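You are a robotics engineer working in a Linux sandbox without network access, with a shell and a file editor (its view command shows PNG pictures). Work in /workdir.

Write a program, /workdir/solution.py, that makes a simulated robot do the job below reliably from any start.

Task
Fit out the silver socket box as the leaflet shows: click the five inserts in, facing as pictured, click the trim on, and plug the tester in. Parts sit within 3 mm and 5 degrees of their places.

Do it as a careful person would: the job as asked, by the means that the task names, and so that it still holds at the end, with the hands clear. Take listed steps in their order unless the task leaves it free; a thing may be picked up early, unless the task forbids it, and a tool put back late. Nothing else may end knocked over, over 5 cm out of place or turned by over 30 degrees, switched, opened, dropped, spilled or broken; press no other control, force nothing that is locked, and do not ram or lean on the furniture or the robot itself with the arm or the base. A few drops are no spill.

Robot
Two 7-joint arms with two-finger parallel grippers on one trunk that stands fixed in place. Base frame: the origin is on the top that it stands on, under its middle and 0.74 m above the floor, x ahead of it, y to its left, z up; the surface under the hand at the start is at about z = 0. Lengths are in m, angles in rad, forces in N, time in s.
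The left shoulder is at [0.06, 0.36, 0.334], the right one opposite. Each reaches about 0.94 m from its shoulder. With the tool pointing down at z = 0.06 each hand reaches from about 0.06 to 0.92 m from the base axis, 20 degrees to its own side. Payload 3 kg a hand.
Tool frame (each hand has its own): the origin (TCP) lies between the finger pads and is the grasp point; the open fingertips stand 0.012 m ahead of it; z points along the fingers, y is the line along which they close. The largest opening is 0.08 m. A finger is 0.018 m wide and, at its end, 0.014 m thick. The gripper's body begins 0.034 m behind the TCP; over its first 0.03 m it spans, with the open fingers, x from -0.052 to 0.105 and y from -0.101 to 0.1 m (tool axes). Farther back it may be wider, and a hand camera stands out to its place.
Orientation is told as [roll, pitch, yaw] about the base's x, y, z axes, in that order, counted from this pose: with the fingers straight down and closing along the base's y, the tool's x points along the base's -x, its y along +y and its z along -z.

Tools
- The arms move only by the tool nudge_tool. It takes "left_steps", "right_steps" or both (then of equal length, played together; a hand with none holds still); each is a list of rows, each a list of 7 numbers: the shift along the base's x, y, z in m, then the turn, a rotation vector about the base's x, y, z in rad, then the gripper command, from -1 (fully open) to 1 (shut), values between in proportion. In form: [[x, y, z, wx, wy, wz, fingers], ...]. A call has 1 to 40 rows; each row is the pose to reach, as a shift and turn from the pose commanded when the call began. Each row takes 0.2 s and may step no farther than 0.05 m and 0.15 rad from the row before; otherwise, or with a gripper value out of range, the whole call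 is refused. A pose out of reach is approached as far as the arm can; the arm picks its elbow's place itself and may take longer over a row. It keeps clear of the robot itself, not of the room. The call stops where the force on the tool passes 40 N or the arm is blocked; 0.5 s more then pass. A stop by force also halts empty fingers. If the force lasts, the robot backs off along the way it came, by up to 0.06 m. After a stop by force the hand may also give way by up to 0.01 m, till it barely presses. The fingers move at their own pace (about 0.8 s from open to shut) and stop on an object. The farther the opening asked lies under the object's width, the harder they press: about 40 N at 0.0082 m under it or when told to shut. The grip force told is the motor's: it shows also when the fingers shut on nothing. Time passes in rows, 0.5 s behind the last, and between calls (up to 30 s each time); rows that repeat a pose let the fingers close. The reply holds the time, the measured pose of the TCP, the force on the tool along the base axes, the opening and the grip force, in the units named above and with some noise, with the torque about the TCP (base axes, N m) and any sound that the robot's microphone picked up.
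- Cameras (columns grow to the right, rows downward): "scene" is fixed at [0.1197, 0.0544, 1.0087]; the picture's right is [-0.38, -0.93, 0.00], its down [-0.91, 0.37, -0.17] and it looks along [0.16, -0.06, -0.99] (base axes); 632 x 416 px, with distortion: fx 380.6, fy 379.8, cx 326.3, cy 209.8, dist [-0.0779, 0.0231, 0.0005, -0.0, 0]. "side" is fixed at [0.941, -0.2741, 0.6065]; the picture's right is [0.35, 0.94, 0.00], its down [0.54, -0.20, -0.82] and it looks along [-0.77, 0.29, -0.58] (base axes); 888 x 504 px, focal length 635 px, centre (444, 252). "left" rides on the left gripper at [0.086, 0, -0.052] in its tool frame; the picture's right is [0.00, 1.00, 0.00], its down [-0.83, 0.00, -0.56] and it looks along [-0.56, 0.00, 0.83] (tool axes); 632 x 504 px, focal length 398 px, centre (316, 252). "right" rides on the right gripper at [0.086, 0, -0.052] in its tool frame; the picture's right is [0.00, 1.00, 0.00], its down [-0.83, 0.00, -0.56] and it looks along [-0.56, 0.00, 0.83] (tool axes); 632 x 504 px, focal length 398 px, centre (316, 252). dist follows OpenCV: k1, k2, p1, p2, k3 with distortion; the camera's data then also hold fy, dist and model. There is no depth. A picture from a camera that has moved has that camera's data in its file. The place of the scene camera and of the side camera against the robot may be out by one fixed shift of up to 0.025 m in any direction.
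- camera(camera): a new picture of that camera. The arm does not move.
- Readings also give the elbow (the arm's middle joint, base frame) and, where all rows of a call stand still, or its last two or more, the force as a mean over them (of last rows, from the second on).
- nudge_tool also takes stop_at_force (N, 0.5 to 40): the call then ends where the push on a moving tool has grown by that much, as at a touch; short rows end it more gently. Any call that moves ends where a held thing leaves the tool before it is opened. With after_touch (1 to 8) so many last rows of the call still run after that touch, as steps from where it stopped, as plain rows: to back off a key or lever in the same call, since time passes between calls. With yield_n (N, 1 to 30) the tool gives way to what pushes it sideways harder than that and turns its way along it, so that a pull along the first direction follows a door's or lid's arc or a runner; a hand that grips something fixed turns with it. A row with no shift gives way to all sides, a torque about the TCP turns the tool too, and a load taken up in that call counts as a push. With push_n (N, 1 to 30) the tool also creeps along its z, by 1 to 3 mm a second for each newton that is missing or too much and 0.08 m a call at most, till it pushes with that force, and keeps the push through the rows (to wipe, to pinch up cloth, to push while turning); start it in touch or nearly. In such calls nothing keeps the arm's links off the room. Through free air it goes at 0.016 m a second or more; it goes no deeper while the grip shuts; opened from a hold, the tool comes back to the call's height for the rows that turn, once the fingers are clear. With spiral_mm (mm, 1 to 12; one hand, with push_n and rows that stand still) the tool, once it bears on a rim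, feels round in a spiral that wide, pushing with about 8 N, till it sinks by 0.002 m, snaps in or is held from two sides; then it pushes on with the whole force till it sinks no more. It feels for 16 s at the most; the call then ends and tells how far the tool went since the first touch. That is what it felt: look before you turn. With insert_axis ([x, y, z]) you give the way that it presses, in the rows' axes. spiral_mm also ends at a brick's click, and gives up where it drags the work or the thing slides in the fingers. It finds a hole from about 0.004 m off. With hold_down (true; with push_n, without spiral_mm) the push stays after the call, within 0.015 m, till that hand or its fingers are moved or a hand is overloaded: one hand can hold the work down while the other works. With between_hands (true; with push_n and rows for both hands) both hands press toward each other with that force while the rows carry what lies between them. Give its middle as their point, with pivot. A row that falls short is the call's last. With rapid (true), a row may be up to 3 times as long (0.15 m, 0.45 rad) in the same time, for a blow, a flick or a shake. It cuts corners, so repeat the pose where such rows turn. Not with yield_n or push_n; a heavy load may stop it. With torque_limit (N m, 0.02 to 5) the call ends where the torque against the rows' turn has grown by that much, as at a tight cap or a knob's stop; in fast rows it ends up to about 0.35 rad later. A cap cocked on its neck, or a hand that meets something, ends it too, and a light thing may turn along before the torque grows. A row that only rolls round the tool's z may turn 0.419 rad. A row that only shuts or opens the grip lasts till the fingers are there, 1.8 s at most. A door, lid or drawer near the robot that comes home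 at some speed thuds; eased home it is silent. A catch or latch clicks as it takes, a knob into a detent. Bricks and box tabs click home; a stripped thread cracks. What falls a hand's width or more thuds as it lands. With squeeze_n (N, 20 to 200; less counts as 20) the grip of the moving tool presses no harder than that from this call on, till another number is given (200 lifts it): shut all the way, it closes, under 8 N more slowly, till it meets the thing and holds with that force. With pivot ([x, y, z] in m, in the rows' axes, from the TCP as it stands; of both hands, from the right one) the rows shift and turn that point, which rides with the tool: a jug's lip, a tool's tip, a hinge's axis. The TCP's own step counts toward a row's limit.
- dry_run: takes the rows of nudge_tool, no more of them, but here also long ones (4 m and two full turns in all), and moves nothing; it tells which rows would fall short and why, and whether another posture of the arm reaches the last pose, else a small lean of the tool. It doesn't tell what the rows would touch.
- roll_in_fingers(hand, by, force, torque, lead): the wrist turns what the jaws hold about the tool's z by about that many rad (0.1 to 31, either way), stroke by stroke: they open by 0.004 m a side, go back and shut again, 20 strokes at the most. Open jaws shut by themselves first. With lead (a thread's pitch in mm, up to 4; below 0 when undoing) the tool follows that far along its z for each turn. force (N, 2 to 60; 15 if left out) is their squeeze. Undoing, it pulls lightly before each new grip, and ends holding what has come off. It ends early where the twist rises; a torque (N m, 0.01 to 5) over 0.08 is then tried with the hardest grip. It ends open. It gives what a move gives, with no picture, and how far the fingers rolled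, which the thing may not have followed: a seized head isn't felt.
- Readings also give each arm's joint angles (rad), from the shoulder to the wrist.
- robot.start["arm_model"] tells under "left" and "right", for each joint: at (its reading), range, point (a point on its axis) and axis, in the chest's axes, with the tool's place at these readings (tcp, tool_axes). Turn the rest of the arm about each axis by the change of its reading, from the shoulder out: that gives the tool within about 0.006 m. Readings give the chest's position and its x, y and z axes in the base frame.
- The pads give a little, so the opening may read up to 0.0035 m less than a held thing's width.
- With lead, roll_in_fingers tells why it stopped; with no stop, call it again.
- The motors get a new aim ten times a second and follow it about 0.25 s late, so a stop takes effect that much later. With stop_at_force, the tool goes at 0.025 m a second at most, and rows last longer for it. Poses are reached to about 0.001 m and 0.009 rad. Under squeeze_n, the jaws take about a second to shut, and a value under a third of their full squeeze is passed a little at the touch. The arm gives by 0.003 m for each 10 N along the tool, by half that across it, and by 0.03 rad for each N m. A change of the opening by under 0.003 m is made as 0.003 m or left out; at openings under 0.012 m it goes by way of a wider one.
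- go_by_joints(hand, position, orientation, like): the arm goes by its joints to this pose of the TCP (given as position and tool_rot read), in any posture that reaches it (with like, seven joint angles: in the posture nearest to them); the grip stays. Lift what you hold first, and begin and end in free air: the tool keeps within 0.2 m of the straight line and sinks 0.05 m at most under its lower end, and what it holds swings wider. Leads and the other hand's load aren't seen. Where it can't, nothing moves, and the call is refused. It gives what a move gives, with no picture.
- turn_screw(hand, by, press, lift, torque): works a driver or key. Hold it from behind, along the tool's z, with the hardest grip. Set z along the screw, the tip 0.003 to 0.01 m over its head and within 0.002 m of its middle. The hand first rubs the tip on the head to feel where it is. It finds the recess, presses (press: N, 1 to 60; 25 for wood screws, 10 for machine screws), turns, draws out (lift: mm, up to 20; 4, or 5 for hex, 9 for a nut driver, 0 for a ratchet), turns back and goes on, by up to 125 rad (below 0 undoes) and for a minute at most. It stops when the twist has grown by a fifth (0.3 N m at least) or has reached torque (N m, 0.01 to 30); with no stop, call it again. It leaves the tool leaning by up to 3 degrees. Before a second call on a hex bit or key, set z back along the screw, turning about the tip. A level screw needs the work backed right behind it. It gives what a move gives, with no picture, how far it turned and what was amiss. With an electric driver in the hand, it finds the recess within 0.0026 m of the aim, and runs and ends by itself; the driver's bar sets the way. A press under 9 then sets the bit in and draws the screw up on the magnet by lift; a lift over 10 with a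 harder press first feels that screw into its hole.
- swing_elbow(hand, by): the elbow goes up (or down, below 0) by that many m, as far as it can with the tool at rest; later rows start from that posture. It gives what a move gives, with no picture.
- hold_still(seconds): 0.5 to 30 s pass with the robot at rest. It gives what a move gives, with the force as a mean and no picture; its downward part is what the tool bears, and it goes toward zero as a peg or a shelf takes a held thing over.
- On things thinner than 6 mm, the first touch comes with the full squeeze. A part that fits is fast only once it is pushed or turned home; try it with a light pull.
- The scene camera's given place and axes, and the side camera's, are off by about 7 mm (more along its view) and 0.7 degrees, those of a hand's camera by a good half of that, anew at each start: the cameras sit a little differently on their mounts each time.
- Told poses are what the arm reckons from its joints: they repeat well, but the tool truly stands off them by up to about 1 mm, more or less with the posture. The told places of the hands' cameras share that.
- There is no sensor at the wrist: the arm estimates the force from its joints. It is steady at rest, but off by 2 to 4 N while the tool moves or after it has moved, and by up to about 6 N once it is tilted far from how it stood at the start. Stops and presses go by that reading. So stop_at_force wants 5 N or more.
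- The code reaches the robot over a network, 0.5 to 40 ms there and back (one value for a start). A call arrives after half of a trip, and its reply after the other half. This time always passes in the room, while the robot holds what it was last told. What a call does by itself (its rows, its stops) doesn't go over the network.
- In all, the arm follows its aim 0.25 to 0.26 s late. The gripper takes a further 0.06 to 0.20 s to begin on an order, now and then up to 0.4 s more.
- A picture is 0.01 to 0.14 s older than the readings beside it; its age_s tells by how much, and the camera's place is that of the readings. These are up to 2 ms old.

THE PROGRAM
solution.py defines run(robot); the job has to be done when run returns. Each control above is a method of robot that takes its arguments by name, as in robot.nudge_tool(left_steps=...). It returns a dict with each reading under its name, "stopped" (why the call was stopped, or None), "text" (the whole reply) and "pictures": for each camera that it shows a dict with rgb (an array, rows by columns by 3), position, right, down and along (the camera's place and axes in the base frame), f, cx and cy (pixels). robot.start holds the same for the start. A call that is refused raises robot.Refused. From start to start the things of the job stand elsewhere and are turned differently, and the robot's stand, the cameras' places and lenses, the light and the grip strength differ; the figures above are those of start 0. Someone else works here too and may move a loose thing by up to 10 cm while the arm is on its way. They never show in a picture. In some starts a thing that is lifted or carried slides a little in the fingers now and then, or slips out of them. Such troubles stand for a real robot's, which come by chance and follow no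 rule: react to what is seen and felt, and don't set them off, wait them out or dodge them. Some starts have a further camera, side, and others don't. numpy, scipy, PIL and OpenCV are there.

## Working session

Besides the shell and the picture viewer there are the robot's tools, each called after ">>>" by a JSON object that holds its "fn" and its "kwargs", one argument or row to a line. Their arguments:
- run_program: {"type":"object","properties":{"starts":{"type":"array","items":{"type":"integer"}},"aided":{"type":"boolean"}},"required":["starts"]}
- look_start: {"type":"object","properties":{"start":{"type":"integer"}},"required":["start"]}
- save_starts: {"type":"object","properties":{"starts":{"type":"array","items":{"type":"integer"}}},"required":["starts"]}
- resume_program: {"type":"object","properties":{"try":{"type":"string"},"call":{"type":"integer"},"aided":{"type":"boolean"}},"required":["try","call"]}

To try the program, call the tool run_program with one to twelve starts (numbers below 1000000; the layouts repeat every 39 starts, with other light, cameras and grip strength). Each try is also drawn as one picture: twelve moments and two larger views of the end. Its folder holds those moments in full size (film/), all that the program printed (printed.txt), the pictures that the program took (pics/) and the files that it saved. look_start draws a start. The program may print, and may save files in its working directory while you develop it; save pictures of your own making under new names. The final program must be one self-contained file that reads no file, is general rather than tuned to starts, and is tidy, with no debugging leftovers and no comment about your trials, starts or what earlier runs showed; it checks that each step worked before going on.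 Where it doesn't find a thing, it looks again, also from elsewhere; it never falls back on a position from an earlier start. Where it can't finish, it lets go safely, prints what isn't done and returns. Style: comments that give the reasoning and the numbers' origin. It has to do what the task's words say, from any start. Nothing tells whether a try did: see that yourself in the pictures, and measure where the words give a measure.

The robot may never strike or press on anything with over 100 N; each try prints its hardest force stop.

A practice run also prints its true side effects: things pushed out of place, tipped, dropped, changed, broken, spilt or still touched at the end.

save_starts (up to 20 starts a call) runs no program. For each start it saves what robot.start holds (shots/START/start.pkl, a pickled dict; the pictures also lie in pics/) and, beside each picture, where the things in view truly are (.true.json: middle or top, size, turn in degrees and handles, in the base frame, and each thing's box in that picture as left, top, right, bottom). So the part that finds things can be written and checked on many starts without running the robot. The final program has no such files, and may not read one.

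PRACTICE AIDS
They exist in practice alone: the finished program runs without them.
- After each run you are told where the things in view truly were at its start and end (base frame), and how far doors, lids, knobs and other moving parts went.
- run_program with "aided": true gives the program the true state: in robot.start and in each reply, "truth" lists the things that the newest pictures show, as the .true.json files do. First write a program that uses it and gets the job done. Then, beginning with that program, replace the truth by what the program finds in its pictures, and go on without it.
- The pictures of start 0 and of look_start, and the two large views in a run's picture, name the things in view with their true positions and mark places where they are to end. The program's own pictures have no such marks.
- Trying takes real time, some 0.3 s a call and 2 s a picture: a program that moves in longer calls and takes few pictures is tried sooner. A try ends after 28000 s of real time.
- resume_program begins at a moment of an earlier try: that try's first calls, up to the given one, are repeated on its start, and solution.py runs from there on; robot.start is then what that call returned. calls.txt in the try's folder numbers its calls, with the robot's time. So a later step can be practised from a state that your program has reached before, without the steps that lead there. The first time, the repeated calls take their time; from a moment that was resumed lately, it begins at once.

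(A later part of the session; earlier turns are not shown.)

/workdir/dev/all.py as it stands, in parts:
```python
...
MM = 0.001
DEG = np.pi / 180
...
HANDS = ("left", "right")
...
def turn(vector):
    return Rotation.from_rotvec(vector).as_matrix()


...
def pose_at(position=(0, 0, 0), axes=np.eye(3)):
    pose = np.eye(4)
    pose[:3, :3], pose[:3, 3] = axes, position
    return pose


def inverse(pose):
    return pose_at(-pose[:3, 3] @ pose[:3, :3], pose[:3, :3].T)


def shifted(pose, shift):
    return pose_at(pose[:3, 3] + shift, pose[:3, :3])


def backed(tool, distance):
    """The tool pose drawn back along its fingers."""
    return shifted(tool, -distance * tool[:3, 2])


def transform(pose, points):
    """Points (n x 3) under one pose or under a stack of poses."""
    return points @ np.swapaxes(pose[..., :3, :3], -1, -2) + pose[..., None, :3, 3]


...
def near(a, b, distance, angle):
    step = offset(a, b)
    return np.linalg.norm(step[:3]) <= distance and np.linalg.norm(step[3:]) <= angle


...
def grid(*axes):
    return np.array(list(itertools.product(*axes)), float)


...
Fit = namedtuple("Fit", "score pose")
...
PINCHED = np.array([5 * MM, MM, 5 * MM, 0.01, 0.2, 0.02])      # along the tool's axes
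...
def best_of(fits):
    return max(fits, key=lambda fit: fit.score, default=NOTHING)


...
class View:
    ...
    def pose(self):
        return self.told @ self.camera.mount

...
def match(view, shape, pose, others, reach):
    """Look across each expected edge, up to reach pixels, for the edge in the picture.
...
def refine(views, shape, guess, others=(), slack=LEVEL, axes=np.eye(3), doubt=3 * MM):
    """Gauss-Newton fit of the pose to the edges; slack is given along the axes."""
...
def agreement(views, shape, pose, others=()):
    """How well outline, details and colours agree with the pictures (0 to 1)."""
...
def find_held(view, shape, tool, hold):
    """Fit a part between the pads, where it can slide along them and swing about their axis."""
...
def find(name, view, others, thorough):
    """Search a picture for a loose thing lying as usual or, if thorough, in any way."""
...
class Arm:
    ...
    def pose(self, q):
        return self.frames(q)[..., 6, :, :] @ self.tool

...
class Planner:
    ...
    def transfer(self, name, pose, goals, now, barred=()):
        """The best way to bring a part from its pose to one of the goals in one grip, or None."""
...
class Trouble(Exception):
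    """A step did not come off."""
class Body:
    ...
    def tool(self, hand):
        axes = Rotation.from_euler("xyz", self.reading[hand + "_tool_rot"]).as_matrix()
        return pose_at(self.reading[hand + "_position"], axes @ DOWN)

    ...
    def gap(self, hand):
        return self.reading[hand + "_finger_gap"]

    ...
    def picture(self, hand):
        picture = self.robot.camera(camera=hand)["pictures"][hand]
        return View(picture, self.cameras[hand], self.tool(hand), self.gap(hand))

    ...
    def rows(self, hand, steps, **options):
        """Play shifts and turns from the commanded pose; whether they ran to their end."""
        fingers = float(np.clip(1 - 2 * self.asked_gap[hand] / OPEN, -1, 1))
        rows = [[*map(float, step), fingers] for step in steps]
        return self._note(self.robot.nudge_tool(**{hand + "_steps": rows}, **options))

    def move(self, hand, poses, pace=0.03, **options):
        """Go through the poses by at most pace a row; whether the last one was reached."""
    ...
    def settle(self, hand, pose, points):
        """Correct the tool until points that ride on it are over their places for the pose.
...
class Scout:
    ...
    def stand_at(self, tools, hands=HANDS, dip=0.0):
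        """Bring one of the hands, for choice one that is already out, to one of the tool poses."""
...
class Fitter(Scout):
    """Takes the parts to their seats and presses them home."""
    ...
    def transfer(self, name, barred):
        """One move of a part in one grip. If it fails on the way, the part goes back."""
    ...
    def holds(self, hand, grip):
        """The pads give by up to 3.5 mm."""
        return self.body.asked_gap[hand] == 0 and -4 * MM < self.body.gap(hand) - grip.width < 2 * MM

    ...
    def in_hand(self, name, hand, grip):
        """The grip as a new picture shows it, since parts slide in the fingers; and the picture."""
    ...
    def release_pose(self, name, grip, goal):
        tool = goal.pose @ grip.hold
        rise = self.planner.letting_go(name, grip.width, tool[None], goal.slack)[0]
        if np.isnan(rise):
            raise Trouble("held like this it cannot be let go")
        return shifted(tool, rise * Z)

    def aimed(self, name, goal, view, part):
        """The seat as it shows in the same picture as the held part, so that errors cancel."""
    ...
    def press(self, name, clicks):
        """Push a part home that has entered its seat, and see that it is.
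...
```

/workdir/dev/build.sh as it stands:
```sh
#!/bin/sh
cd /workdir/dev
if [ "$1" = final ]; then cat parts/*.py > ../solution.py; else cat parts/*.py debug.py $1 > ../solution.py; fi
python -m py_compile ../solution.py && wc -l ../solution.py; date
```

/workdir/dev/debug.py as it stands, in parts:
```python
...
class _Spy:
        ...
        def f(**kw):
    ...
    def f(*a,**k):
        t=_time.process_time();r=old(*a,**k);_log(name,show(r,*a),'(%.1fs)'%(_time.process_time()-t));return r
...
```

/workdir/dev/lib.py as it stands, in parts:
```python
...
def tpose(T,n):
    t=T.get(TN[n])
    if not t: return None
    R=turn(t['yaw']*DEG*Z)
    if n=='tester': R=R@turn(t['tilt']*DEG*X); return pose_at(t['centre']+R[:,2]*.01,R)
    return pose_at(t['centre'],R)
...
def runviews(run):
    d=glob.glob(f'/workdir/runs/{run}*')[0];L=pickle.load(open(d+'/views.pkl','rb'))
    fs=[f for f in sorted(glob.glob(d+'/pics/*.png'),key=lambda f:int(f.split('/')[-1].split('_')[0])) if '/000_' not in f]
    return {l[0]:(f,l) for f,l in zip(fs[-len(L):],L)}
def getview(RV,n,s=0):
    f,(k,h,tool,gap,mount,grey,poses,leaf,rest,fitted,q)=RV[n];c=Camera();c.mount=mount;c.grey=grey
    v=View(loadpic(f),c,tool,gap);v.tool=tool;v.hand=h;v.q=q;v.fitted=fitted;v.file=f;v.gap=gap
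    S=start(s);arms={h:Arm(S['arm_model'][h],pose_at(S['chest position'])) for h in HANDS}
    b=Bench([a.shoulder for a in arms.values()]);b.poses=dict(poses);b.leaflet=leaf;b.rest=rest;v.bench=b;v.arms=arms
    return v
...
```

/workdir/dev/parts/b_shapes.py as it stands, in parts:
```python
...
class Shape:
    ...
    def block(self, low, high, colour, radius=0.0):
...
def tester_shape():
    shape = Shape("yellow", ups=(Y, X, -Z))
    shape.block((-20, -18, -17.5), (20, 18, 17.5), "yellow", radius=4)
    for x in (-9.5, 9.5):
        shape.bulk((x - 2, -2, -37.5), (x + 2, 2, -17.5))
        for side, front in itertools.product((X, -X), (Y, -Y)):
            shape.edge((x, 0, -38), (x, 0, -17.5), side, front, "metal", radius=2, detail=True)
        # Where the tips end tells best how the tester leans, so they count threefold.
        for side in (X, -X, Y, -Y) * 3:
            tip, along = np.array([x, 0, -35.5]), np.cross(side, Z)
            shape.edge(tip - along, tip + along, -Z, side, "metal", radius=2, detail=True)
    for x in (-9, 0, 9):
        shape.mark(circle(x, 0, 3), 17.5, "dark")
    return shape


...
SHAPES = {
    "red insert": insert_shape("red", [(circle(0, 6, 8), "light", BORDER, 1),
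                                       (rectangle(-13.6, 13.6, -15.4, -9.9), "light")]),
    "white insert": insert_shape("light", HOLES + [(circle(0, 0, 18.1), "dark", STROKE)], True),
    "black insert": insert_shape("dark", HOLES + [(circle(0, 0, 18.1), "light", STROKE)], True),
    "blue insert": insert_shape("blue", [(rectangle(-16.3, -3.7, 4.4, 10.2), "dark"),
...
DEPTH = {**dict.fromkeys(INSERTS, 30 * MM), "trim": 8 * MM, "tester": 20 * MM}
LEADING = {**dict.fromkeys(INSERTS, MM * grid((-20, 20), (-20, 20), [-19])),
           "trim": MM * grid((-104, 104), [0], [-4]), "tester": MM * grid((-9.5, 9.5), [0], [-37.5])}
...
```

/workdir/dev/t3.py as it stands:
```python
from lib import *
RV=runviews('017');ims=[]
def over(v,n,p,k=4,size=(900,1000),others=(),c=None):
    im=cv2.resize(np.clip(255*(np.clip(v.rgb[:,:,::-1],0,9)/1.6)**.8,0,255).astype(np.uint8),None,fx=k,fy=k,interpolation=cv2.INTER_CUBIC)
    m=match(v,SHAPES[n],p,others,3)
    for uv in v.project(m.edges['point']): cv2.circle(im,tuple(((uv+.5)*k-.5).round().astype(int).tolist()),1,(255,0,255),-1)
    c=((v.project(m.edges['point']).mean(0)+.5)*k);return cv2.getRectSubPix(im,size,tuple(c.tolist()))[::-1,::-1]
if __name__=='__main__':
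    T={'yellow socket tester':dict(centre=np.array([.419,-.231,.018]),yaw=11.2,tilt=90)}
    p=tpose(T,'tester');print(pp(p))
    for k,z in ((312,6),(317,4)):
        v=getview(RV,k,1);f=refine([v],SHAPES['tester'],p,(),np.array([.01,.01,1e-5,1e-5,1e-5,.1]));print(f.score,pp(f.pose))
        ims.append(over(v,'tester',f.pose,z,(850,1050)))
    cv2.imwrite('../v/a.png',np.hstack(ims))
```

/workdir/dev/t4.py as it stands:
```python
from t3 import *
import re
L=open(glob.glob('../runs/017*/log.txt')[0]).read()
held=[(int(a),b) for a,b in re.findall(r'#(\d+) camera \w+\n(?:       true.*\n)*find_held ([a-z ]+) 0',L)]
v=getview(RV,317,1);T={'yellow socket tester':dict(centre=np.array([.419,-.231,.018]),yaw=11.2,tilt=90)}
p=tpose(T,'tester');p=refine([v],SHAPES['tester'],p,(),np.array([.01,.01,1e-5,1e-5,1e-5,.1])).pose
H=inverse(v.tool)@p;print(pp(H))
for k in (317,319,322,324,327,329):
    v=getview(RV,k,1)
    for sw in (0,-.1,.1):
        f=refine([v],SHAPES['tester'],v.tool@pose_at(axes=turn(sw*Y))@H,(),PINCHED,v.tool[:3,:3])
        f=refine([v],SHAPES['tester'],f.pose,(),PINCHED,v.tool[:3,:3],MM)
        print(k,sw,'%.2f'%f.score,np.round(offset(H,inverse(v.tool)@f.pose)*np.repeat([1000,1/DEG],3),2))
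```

```bash
cd /workdir/dev && cat > t5.py <<'E'
from t3 import *
np.set_printoptions(precision=2,suppress=True,linewidth=220)
v=getview(RV,317,1);T={'yellow socket tester':dict(centre=np.array([.419,-.231,.018]),yaw=11.2,tilt=90)}
p=tpose(T,'tester');p=refine([v],SHAPES['tester'],p,(),np.array([.01,.01,1e-5,1e-5,1e-5,.1])).pose
H=inverse(v.tool)@p
v=getview(RV,322,1);f=refine([v],SHAPES['tester'],v.tool@pose_at(axes=turn(.1*Y))@H,(),PINCHED,v.tool[:3,:3])
m=match(v,SHAPES['tester'],f.pose,(),3)
for e,mi,tr in zip(transform(inverse(f.pose),m.edges['point']),m.miss,m.trust): print(e*1000,'%.2f %.2f'%(mi,tr),end=' | ')
im=cv2.imread(v.file)[::-1,::-1]
a=cv2.resize(im[10:270,215:445],None,fx=4,fy=4,interpolation=cv2.INTER_NEAREST)
a=np.clip(255*(a/190.)**.8,0,255).astype(np.uint8)
cv2.imwrite('../v/a.png',np.hstack([a,over(v,'tester',f.pose,4,(850,1040))]))
E
python t5.py; grep calibrate ../runs/01[0-7]*/log.txt
```

```text
[12.44 14.48 17.47] 0.43 1.00 | [ 8.89 14.48 17.47] 0.27 1.00 | [ 5.33 14.48 17.47] 0.11 1.00 | [ 1.78 14.48 17.47] 0.17 1.00 | [-1.78 14.48 17.47] 0.18 1.00 | [-5.33 14.48 17.47] 0.29 1.00 | [-8.89 14.48 17.47] 0.06 1.00 | [-12.44  14.48  17.47] 0.30 1.00 | [ 12.44  14.66 -17.44] 1.28 1.00 | [  8.89  14.66 -17.44] 1.46 1.00 | [  5.33  14.66 -17.44] 1.34 1.00 | [  1.78  14.66 -17.44] 1.35 1.00 | [ -1.78  14.66 -17.44] 1.34 1.00 | [ -5.33  14.66 -17.44] 1.46 1.00 | [ -8.89  14.66 -17.44] 1.32 1.00 | [-12.44  14.66 -17.44] 1.24 1.00 | [19.95 14.6  -9.64] -0.63 1.00 | [19.95 14.6  -5.79] -0.96 1.00 | [19.95 14.6  -1.93] -0.99 1.00 | [19.95 14.6   1.93] -0.97 1.00 | [19.95 14.6   5.79] -0.90 1.00 | [19.95 14.6   9.64] -1.17 1.00 | [-19.93  14.75  -9.64] -1.00 1.00 | [-19.93  14.75  -5.79] -0.88 1.00 | [-19.93  14.75  -1.93] -0.80 1.00 | [-19.93  14.75   1.93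] -0.84 1.00 | [-19.93  14.75   5.79] -1.16 1.00 | [-19.93  14.75   9.64] -1.24 1.00 | [ -7.51  -0.21 -34.58] 0.22 1.00 | [ -7.51  -0.21 -31.17] -0.65 1.00 | [ -7.51  -0.21 -27.75] -0.35 1.00 | [ -7.51  -0.21 -24.33] -0.19 1.00 | [ -7.51  -0.21 -20.92] -0.31 1.00 | [-11.49   0.21 -34.58] -0.11 1.00 | [-11.49   0.21 -31.17] -0.16 1.00 | [-11.49   0.21 -27.75] -0.02 1.00 | [-11.49   0.21 -24.33] 0.05 1.00 | [-11.49   0.21 -20.92] -0.21 1.00 | [ -7.58   0.   -36.07] 0.03 1.00 | [ -9.5    0.66 -37.39] -0.03 1.00 | [ -7.58   0.   -36.07] 0.03 1.00 | [ -9.5    0.66 -37.39] -0.03 1.00 | [ -7.58   0.   -36.07] 0.03 1.00 | [ -9.5    0.66 -37.39] -0.03 1.00 | [ 11.49   0.14 -34.58] -0.49 1.00 | [ 11.49   0.14 -31.17] -0.06 1.00 | [ 11.49   0.14 -27.75] -0.15 1.00 | [ 11.49   0.14 -24.33] -0.05 1.00 | [ 11.49   0.14 -20.92] 0.05 1.00 | [  7.51  -0.14 -34.58] -0.38 1.00 | [  7.51  -0.14 -31.17] -0.88 1.00 | [  7.51  -0.14 -27.75] -0.21 1.00 | [  7.51  -0.14 -24.33] -0.19 1.00 | [  7.51  -0.14 -20.92] -0.11 1.00 | [  7.54   0.   -35.9 ] -0.00 1.00 | [  9.5    0.66 -37.39] -0.01 1.00 | [  7.54   0.   -35.9 ] -0.00 1.00 | [  9.5    0.66 -37.39] -0.01 1.00 | [  7.54   0.   -35.9 ] -0.00 1.00 | [  9.5    0.66 -37.39] -0.01 1.00 | ../runs/010_start1/log.txt:calibrate 3 0.89 [300.   74.2  42.2  -0.   -0.  -90.3] mount [  1.9   0.2 -10.3  -0.1   0.4   0.2] (0.9s)
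../runs/010_start1/log.txt:calibrate 3 0.90 [300.3  74.6  42.2  -0.   -0.  -89.9] mount [-2.2 -0.2  3.7 -0.1 -0.1  0. ] (0.9s)
../runs/017_start1/log.txt:calibrate 3 0.89 [299.9  74.   42.2  -0.   -0.  -90.3] mount [  2.    0.2 -10.5  -0.1   0.4   0.2] (0.8s)
../runs/017_start1/log.txt:calibrate 3 0.90 [300.1  74.4  42.2  -0.   -0.  -89.8] mount [-2.  -0.2  3.9 -0.1 -0.2 -0. ] (0.8s)
```

View /workdir/v/a.png

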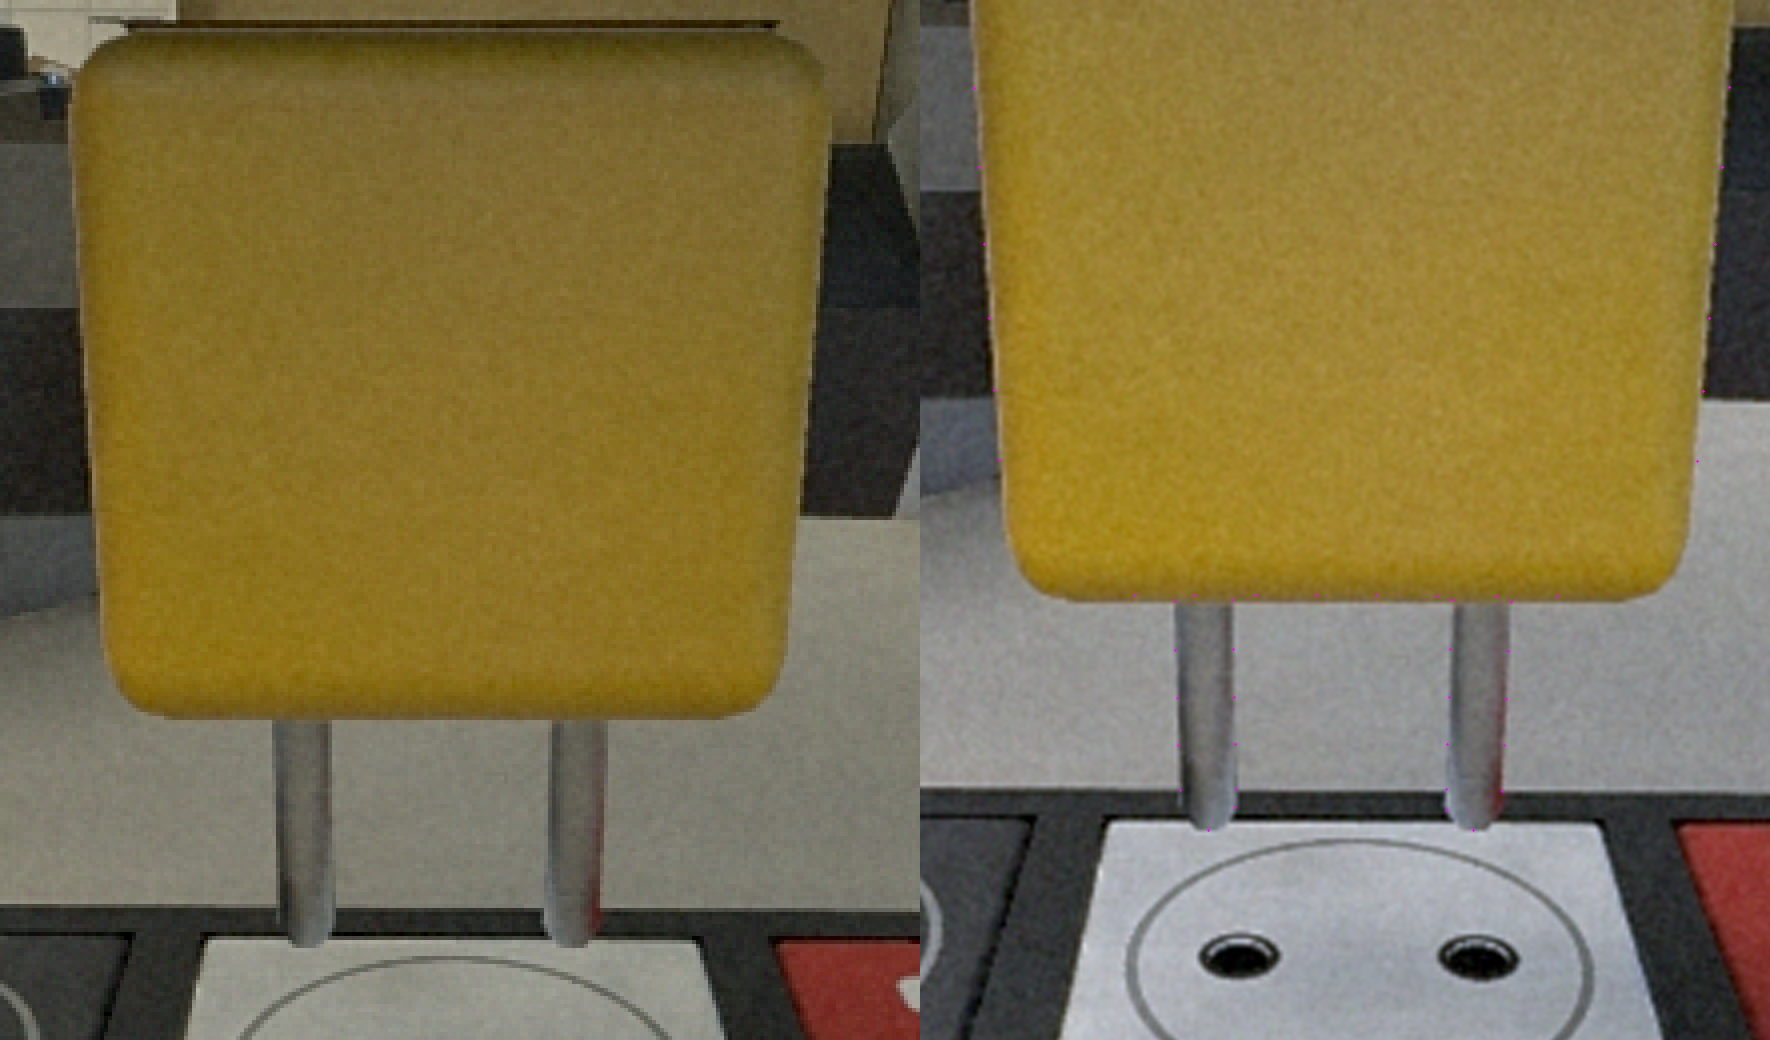

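```bash
cd /workdir/dev && python - <<'E'
p='parts/b_shapes.py';s=open(p).read()
s=s.replace('shape.block((-20, -18, -17.5), (20, 18, 17.5), "yellow", radius=4)','shape.block((-19.8, -17.8, -17.8), (19.8, 17.8, 17.55), "yellow", radius=4)')
open(p,'w').write(s)
E
python t4.py
cat > mkres.py <<'E'
# mkres.py run camcall snippet.py -> res.py (restores the state stored at that camera call, then runs snippet(f))
import sys,glob,pickle,base64
d=glob.glob(f'/workdir/runs/{sys.argv[1]}*')[0];L=pickle.load(open(d+'/views.pkl','rb'));n=int(sys.argv[2])
L=[l for l in L if l[0]<=n];cams={l[1]:(l[4].tolist(),l[5].tolist()) for l in L};l=L[-1]
st=dict(cams=cams,poses={k:v.tolist() for k,v in l[6].items()},leaf=l[7].tolist(),rest=l[8].tolist(),fitted=l[9])
open('/workdir/dev/res.py','w').write(f'''
_ST={st!r}
{open(sys.argv[3]).read()}
def _run(robot):
    f=Fitter(robot)
    for h,(m,g) in _ST['cams'].items(): f.body.cameras[h].mount=np.array(m);f.body.cameras[h].grey=np.array(g,np.float32)
    f.bench.poses={{k:np.array(v) for k,v in _ST['poses'].items()}};f.bench.leaflet=np.array(_ST['leaf']);f.bench.rest=np.array(_ST['rest']);f.fitted=_ST['fitted']
    for h in HANDS: f.body.asked_gap[h]=f.body.gap(h)
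    snippet(f)
''')
E
cat > sn1.py <<'E'
def snippet(f):
    body=f.body
    def set_down(name,hand,grip,goal):
        for _ in range(2):
            grip,view=f.in_hand(name,hand,grip)
            seat=f.aimed(name,goal,view,body.tool(hand)@inverse(grip.hold))
            mouth=shifted(seat.pose@grip.hold,np.array([1.5,1,0])*MM+DEPTH[name]*Z);poised=shifted(mouth,3*MM*Z)
            body.move(hand,[poised],4*MM,stop_at_force=8)
        body.move(hand,[shifted(body.tool(hand),-8*MM*Z)],1.2*MM,stop_at_force=8)
        body.picture(hand)
        body.rows(hand,np.zeros((2,6)),push_n=10,spiral_mm=3,insert_axis=[0,0,-1])
        print(body.reading['text'])
        grip,view=f.in_hand(name,hand,grip)
        release=f.release_pose(name,grip,seat)
        body.move(hand,[shifted(body.tool(hand),(release-body.tool(hand))[2,3]*Z)],1.2*MM,stop_at_force=14)
        grip,view=f.in_hand(name,hand,grip)
        return grip
    f.set_down=set_down
    f.transfer('tester',[])
    f.press('tester',0)
E
python mkres.py 017 310 sn1.py && ./build.sh res.py; sed -n 309,313p ../runs/017*/calls.txt | cut -c1-100; ls ../runs/017*
```

```text
[   3.8   -1.5    3.2 -145.1    0.2   90.1]
317 0 0.79 [ 0.68  0.03 -0.67  0.06 -0.54  0.06]
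317 -0.1 0.79 [ 0.68  0.03 -0.67  0.06 -0.54  0.07]
317 0.1 0.79 [ 0.68  0.03 -0.67  0.06 -0.54  0.07]
319 0 0.86 [ 0.44  0.33 -1.05  0.11 -0.5   0.06]
319 -0.1 0.82 [-0.36  0.24 -1.24  0.55 -4.88  0.27]
319 0.1 0.86 [ 0.44  0.33 -1.05  0.11 -0.5   0.06]
322 0 0.96 [ 0.55  0.67 -0.84 -0.08 -0.58  0.19]
322 -0.1 0.96 [ 0.55  0.67 -0.84 -0.08 -0.58  0.19]
322 0.1 0.96 [ 0.55  0.67 -0.84 -0.08 -0.58  0.19]
324 0 0.95 [ 0.32  0.62 -0.66 -0.06 -0.6   0.1 ]
324 -0.1 0.95 [ 0.32  0.62 -0.66 -0.06 -0.61  0.09]
324 0.1 0.95 [ 0.32  0.62 -0.66 -0.06 -0.6   0.1 ]
327 0 0.85 [ 0.65  0.95 -0.18 -0.2   2.66  0.05]
327 -0.1 0.85 [ 0.65  0.95 -0.18 -0.21  2.67  0.04]
327 0.1 0.85 [ 0.65  0.94 -0.18 -0.18  2.66  0.09]
329 0 0.94 [ 0.9   0.79 -0.82 -0.14  1.41  0.35]
329 -0.1 0.94 [ 0.71  0.82 -1.1  -0.15 -0.33  0.14]
329 0.1 0.94 [ 0.9   0.79 -0.82 -0.14  1.4   0.34]
1844 ../solution.py
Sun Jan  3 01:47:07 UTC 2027
309 490.7 s nudge_tool
310 490.7 s camera
311 494.0 s go_by_joints
312 494.0 s camera
313 495.7 s nudge_tool
calls.txt
film
film.png
log.txt
pics
printed.txt
solution.py
views.pkl
```

>>> {"fn": "resume_program", "kwargs": {
  "try": "017_start1",
  "call": 310,
  "aided": true
}}

```text
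start 1: the program crashed; ended at 532 s after 23 calls; force stops 0; side effects: none; picture: runs/018_start1/film.png
truly, at the start (base frame, m): red breaker insert middle [0.217, 0.018, 0.019], turned -131.0 degrees; white socket insert middle [0.494, 0.037, 0.019], turned 27.0 degrees; black socket insert middle [0.131, -0.037, 0.019], turned 167.0 degrees; blue charger insert middle [0.397, 0.332, 0.019], turned 81.0 degrees; green network insert middle [0.216, 0.254, 0.019], turned -141.0 degrees; black trim frame middle [0.398, 0.101, 0.016], turned -98.0 degrees; yellow socket tester middle [0.421, -0.231, 0.018], turned 12.0 degrees; socket box leaflet middle [0.654, 0.149, 0.133], turned -89.0 degrees; trim rest middle [0.398, 0.101, 0.006], turned -98.0 degrees
truly, at the end (base frame, m): red breaker insert middle [0.3, 0.179, 0.031], turned -90.0 degrees; white socket insert middle [0.3, 0.127, 0.031], turned 90.0 degrees; black socket insert middle [0.3, 0.075, 0.031], turned 90.0 degrees; blue charger insert middle [0.3, 0.023, 0.031], turned -90.0 degrees; green network insert middle [0.3, -0.029, 0.031], turned -90.0 degrees; black trim frame middle [0.3, 0.075, 0.046], turned -90.0 degrees; yellow socket tester middle [0.3, 0.127, 0.07], turned -90.0 degrees; trim rest middle [0.398, 0.101, 0.006], turned -98.0 degrees; socket box leaflet middle [0.654, 0.149, 0.133], turned -89.0 degrees; tester stand middle [0.245, -0.145, 0.013], turned -90.0 degrees
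t: 526.5
left_position: [0.3707, 0.3602, 0.4389]
left_tool_rot: [0.0, 0.0, -0.002]
left_wrist_force: [-0.1, 0.9, 1.9]
left_mean force: [-0.18, 0.8, 1.98]
left_moment: [-0.02, -0.1, 0.19]
left_finger_gap: 0.0798
left_grasp_force: 0.1
left_joint angles: [0.003, -0.798, -0.002, 2.498, -0.002, 1.442, 0.0]
left_elbow: [-0.1089, 0.3611, 0.6141]
right_position: [0.3052, 0.1267, 0.086]
right_tool_rot: [-0.007, -0.668, -3.138]
right_wrist_force: [0.2, -0.1, -0.4]
right_mean force: [-0.34, -0.78, 4.85]
right_moment: [0.04, 0.05, 0.09]
right_finger_gap: 0.04
right_grasp_force: 35.0
right_joint angles: [0.199, 0.794, 0.806, 1.943, -0.009, 1.012, -2.185]
right_elbow: [0.3082, -0.249, 0.5149]
right joints allow a turn about the tool's z of: [4.712, -2.094]
the right tool went since the first touch: [0.0027, -0.0007, -0.0066]
chest position: [-0.0, -0.0001, 0.334]
chest axes: [[1.0, 0.0, 0.0], [0.0, 1.0, 0.0], [0.0, 0.0, 1.0]]
stopped in row 2 (right hand): it sank and bears again, or is held from two sides; the commanded pose is now the measured one
Traceback (most recent call last):
  File "solution.py", line 1813, in run
    try: _run(_Spy(robot))
         ~~~~^^^^^^^^^^^^^
  File "solution.py", line 1844, in _run
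    snippet(f)
    ~~~~~~~^^^
  File "solution.py", line 1837, in snippet
    f.press('tester',0)
    ~~~~~~~^^^^^^^^^^^^
  File "solution.py", line 1698, in press
    hand = self.stand_at([backed(seat @ grip.hold, 0.06) for grip in choices], dip=0.07)
  File "solution.py", line 1425, in stand_at
    raise Trouble("no arm can stand there")
<run_path>.Trouble: no arm can stand there
```

```bash
cd /workdir && grep -v 'true [^y]' runs/018*/log.txt | cut -c1-190 | head -60; cd dev; cat > t5.py <<'E'
from t3 import *
RV=runviews('018');ks=sorted(RV)[-4:];print(ks)
ims=[cv2.imread(RV[k][0])[::-1,::-1] for k in ks]
cv2.imwrite('../v/a.png',np.vstack([np.hstack(ims[:2]),np.hstack(ims[2:])]))
E
python t5.py
```

```text
next_move tester right take [ 425.1 -246.8   19.7  179.9  -55.   103. ] goal [299.9 126.4  67.6  -0.   -0.  -89.8] slack 0.006 open 0.056 (0.2s)
  #1 t494 go_by r [ 438.9 -306.5   62.3] [ -0.1  55.2 -77. ] F [-0.6  0.9  0.5] gap 79.8   dq 0.03
       true yellow socket tester (0.421, -0.231, 0.018, 12.0, 90)
  #2 camera right
refit stand 0.93 [ 241.7 -143.    11.3    0.    -0.    89.7] d[-3.2  4.6 -1.1 -0.  -0.  -0.4] (0.0s)
refit tester 0.93 [ 422.  -242.7   18.8   90.1   -0.    11.5] d[-2.1 -0.3  0.9  0.1  0.  -1.4] (0.1s)
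  #3 t496 nudge r [ 438.9 -306.6   62.8] [ -0.1  55.2 -77. ] F [-0.5  0.6  0.3] gap 55.7   
  #4 t498 nudge r [ 428.5 -275.2   40.6] [ -0.2  54.7 -78.6] F [-0.6 -0.1  0.7] gap 55.7   
  #5 t501 nudge r [ 423.1 -246.5   20. ] [  0.   55.  -78.7] F [-0.4  0.   0.6] gap 55.7   
  #6 t502 nudge r [ 423.  -246.4   20.3] [  0.   55.  -78.7] F [ 0.5 -0.3  0.4] gap 40.0   
       true yellow socket tester (0.42, -0.231, 0.018, 11.0, 90)
  #7 camera right
find_held tester 0.76 d[ 0.5 -1.2 -0.1 -0.3 -0.8 -0.1] (0.0s)
  #8 t504 nudge r [ 426.6 -269.1   88.2] [  0.1  55.3 -78.7] F [-1.  -0.6 -0.3] gap 40.0   
       true yellow socket tester (0.424, -0.254, 0.086, 11.0, 90)
  #9 camera right
find_held tester 0.84 d[-0.1  0.3  0.2  0.2  0.1  0.5] (0.0s)
  #10 t512 nudge r [350.2 -24.9 101.2] [-0.1 -0.1 81.1] F [ 0.   0.8 -1.5] gap 40.0   
       true yellow socket tester (0.349, -0.031, 0.088, 171.0, 35)
  #11 t517 nudge r [302.4 126.2 109.3] [  -0.2  -34.5 -179.3] F [-0.4  0.1 -0.9] gap 40.0   
       true yellow socket tester (0.3, 0.127, 0.094, -89.0, 1)
  #12 camera right
find_held tester 0.88 d[ 0.1 -0.4 -0.4 -0.2  0.8 -0.1] (0.0s)
aimed [ 0.2  0.8  0.3 -0.  -0.  -0.1] (0.0s)
  #13 t518 nudge r [302.6 126.9  95.3] [  -0.9  -35.  -179.3] F [ 0.8 -0.1 -1.2] gap 40.0   
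       true yellow socket tester (0.3, 0.127, 0.08, -90.0, 1)
  #14 camera right
find_held tester 0.82 d[0.6 0.3 0.7 0.  3.6 0.5] (0.0s)
aimed [-0.1  0.9  0.4 -0.  -0.  -0.1] (0.0s)
  #15 t520 nudge r [302.4 127.2  96.8] [  -0.5  -38.3 -178.9] F [ 0.8  1.  -2.2] gap 40.0   
       true yellow socket tester (0.299, 0.127, 0.082, -89.0, 3)
  #16 t522 nudge r [302.2 127.2  92.6] [  -0.5  -38.3 -178.9] F [-0.9  0.3 -1.3] gap 40.0 stopped in row 7 (right hand): the force on the tool changed by as much as was asked; the commanded 
       true yellow socket tester (0.299, 0.128, 0.078, -89.0, 3)
  #17 camera right
  #18 t526 nudge r [305.2 126.7  86. ] [  -0.4  -38.3 -179.8] F [ 0.2 -0.1 -0.4] gap 40.0 stopped in row 2 (right hand): it sank and bears again, or is held from two sides; the commanded pos
       true yellow socket tester (0.301, 0.127, 0.071, -90.0, 3)
  #19 camera right
find_held tester 0.72 d[-0.9 -0.  -0.8  0.1 -4.  -0.4] (0.0s)
  #20 t528 nudge r [305.  126.8  85.1] [  -0.2  -38.5 -180. ] F [-1.   0.  -0.4] gap 40.0 stopped in row 6 (right hand): the force on the tool changed by as much as was asked; the commanded 
       true yellow socket tester (0.301, 0.127, 0.07, -90.0, 3)
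  #21 camera right
find_held tester 0.69 d[-0.1  0.2 -0.2 -0.1 -2.4  0. ] (0.0s)
  #22 t530 nudge r [304.9 126.8  85. ] [  -0.2  -38.5 -180. ] F [-0.4  0.3 -1. ] gap 47.9   
       true yellow socket tester (0.3, 0.127, 0.07, -90.0, 1)
  #23 t532 nudge r [342.4 126.6 131.9] [  -0.2  -38.5 -180. ] F [-0.9  1.1 -2.4] gap 47.9   
TROUBLE no arm can stand there
Traceback (most recent call last):
  File "solution.py", line 1813, in run
    try: _run(_Spy(robot))
         ~~~~^^^^^^^^^^^^^
  File "solution.py", line 1844, in _run
    snippet(f)
    ~~~~~~~^^^
  File "solution.py", line 1837, in snippet
    f.press('tester',0)
    ~~~~~~~^^^^^^^^^^^^
  File "solution.py", line 1698, in press
    hand = self.stand_at([backed(seat @ grip.hold, 0.06) for grip in choices], dip=0.07)
  File "solution.py", line 1425, in stand_at
    raise Trouble("no arm can stand there")
[14, 17, 19, 21]
```

View /workdir/v/a.png

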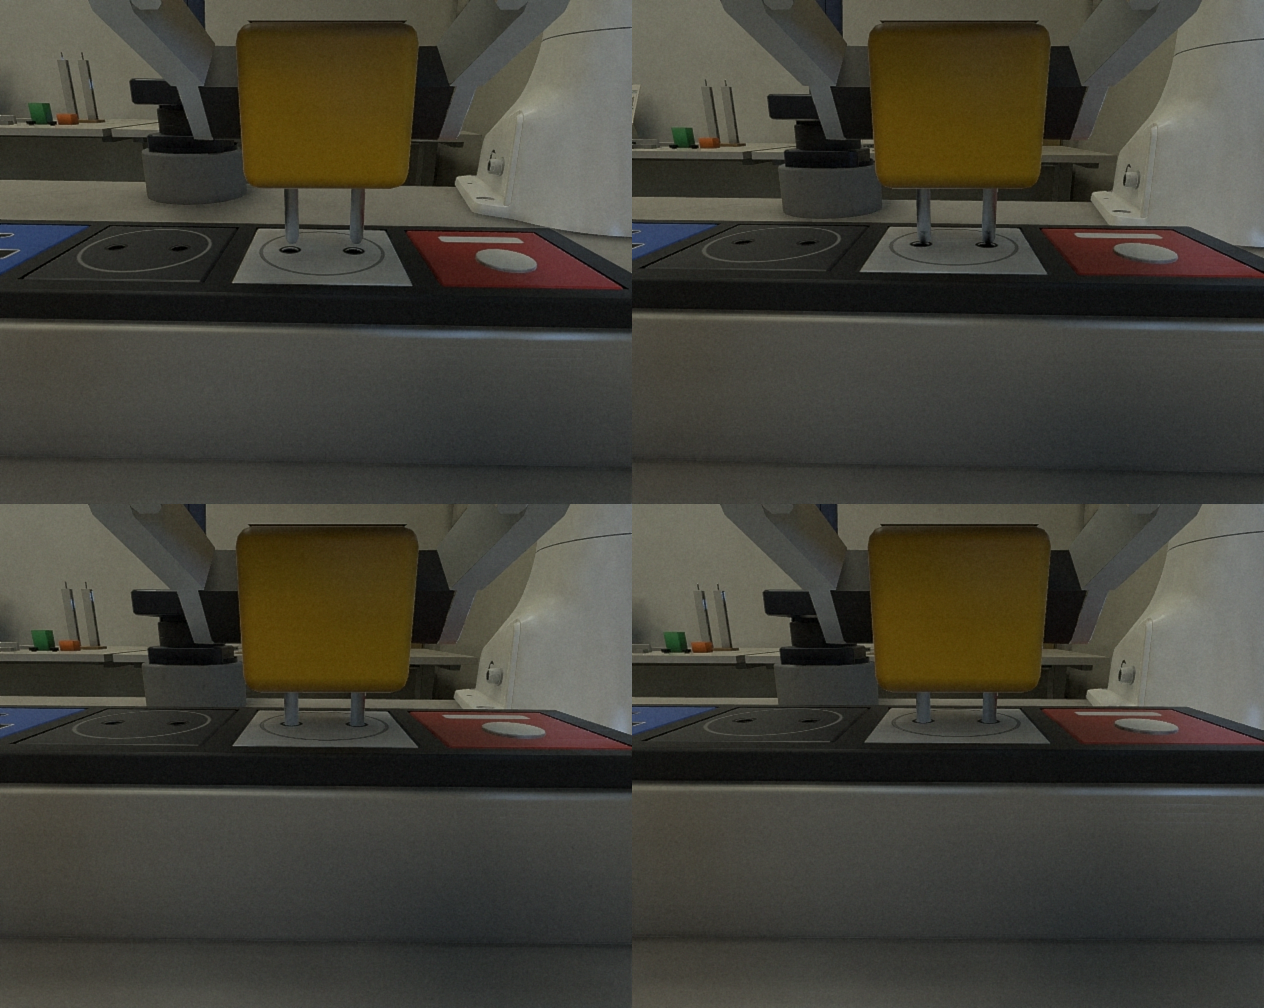

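```bash
cd /workdir/dev && cat > ed.py <<'E'
def sub(part,old,new,end=None):
    import glob
    p=glob.glob(f'/workdir/dev/parts/{part}_*')[0];s=open(p).read()
    assert s.count(old)==1,(s.count(old),old)
    i=s.index(old);j=i+len(old) if end is None else s.index(end,i+1)
    open(p,'w').write(s[:i]+new+s[j:])
E
python - <<'E'
from ed import sub
sub('c','def find_held(','''def find_held(view, shape, tool, hold):
    """Fit a part between the pads, where it can slide along them and swing about their axis.

    One picture shows a swing poorly, so the part is taken to sit as it did unless a slide fits
    better, and to have swung only if that fits better still."""
    def fit_from(pose, slack, doubt=3 * MM):
        return refine([view], shape, pose, (), slack, tool[:3, :3], doubt)

    def best(swings, slack):
        slides = 5 * MM * np.arange(-1, 2)
        trials = grid(slides, slides + 3 * MM, swings) if kept.score < 0.75 else np.zeros((0, 3))
        fit = best_of(fit_from(tool @ pose_at((x, 0, z), turn(swing * Y)) @ inverse(hold), slack)
                      for x, z, swing in [(0, 0, 0), *trials])
        return best_of([fit, fit_from(fit.pose, slack, MM)])

    kept = Fit(agreement([view], shape, tool @ inverse(hold)), tool @ inverse(hold))
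    fits = [kept, best([0], SLIDING), best((-0.3, -0.1, 0.1, 0.3), SWINGING)]
    return fits[np.argmax([fit.score for fit in fits] - np.array([0, 0.02, 0.07]))]


''','def find(name')
sub('c','PINCHED = ','''SLIDING = np.array([5 * MM, MM, 5 * MM, 0.0005, 0.0005, 0.0005])    # these two along the tool's axes
SWINGING = np.array([5 * MM, MM, 5 * MM, 0.0005, 0.2, 0.0005])
''','\n\ndef ramp')
sub('g','        # Seats have about 0.5 mm of play.','''        for _ in range(3):
            for _ in range(2):
                grip, view = self.in_hand(name, hand, grip)
                seat = self.aimed(name, goal, view, body.tool(hand) @ inverse(grip.hold))
                mouth = shifted(seat.pose @ grip.hold, DEPTH[name] * Z)
                poised = shifted(mouth, 3 * MM * Z)
                if not near(body.tool(hand), poised, 1.5 * MM, DEG):
                    body.move(hand, [poised], 4 * MM, stop_at_force=8)
            body.settle(hand, poised, transform(inverse(grip.hold), LEADING[name]))
            release, inside = self.release_pose(name, grip, seat)[2, 3], mouth[2, 3] - 3.5 * MM
            body.lower(hand, release, 10)
            if self.holds(hand, grip) and body.tool(hand)[2, 3] > inside:
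                # It stands on the rim: seats have only about 0.5 mm of play.
                body.rows(hand, np.zeros((2, 6)), push_n=10, spiral_mm=3, insert_axis=[0, 0, -1])
            if not self.holds(hand, grip):
                raise Trouble("it left the fingers")
            if body.tool(hand)[2, 3] < inside:
                return grip
            body.move(hand, [shifted(body.tool(hand), 0.015 * Z)], 0.005)
''','        raise Trouble("it does not enter')
sub('f','    def withdraw(','''    def lower(self, hand, height, force, pace=1.2 * MM):
        """Go straight down until the height or the force is reached."""
        tool = self.tool(hand)
        return self.move(hand, [shifted(tool, (height - tool[2, 3]) * Z)], pace, stop_at_force=force)

    def withdraw(''')
sub('g','''        hand = self.stand_at([backed(seat @ grip.hold, 0.06) for grip in choices], dip=0.07)
''','''        above = 0.06 + bench.poses[name][2, 3] - seat[2, 3]
        hand = self.stand_at([backed(seat @ grip.hold, above) for grip in choices], dip=0.07)
''')
E
./build.sh
```

```text
1830 ../solution.py
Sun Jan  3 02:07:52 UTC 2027
```

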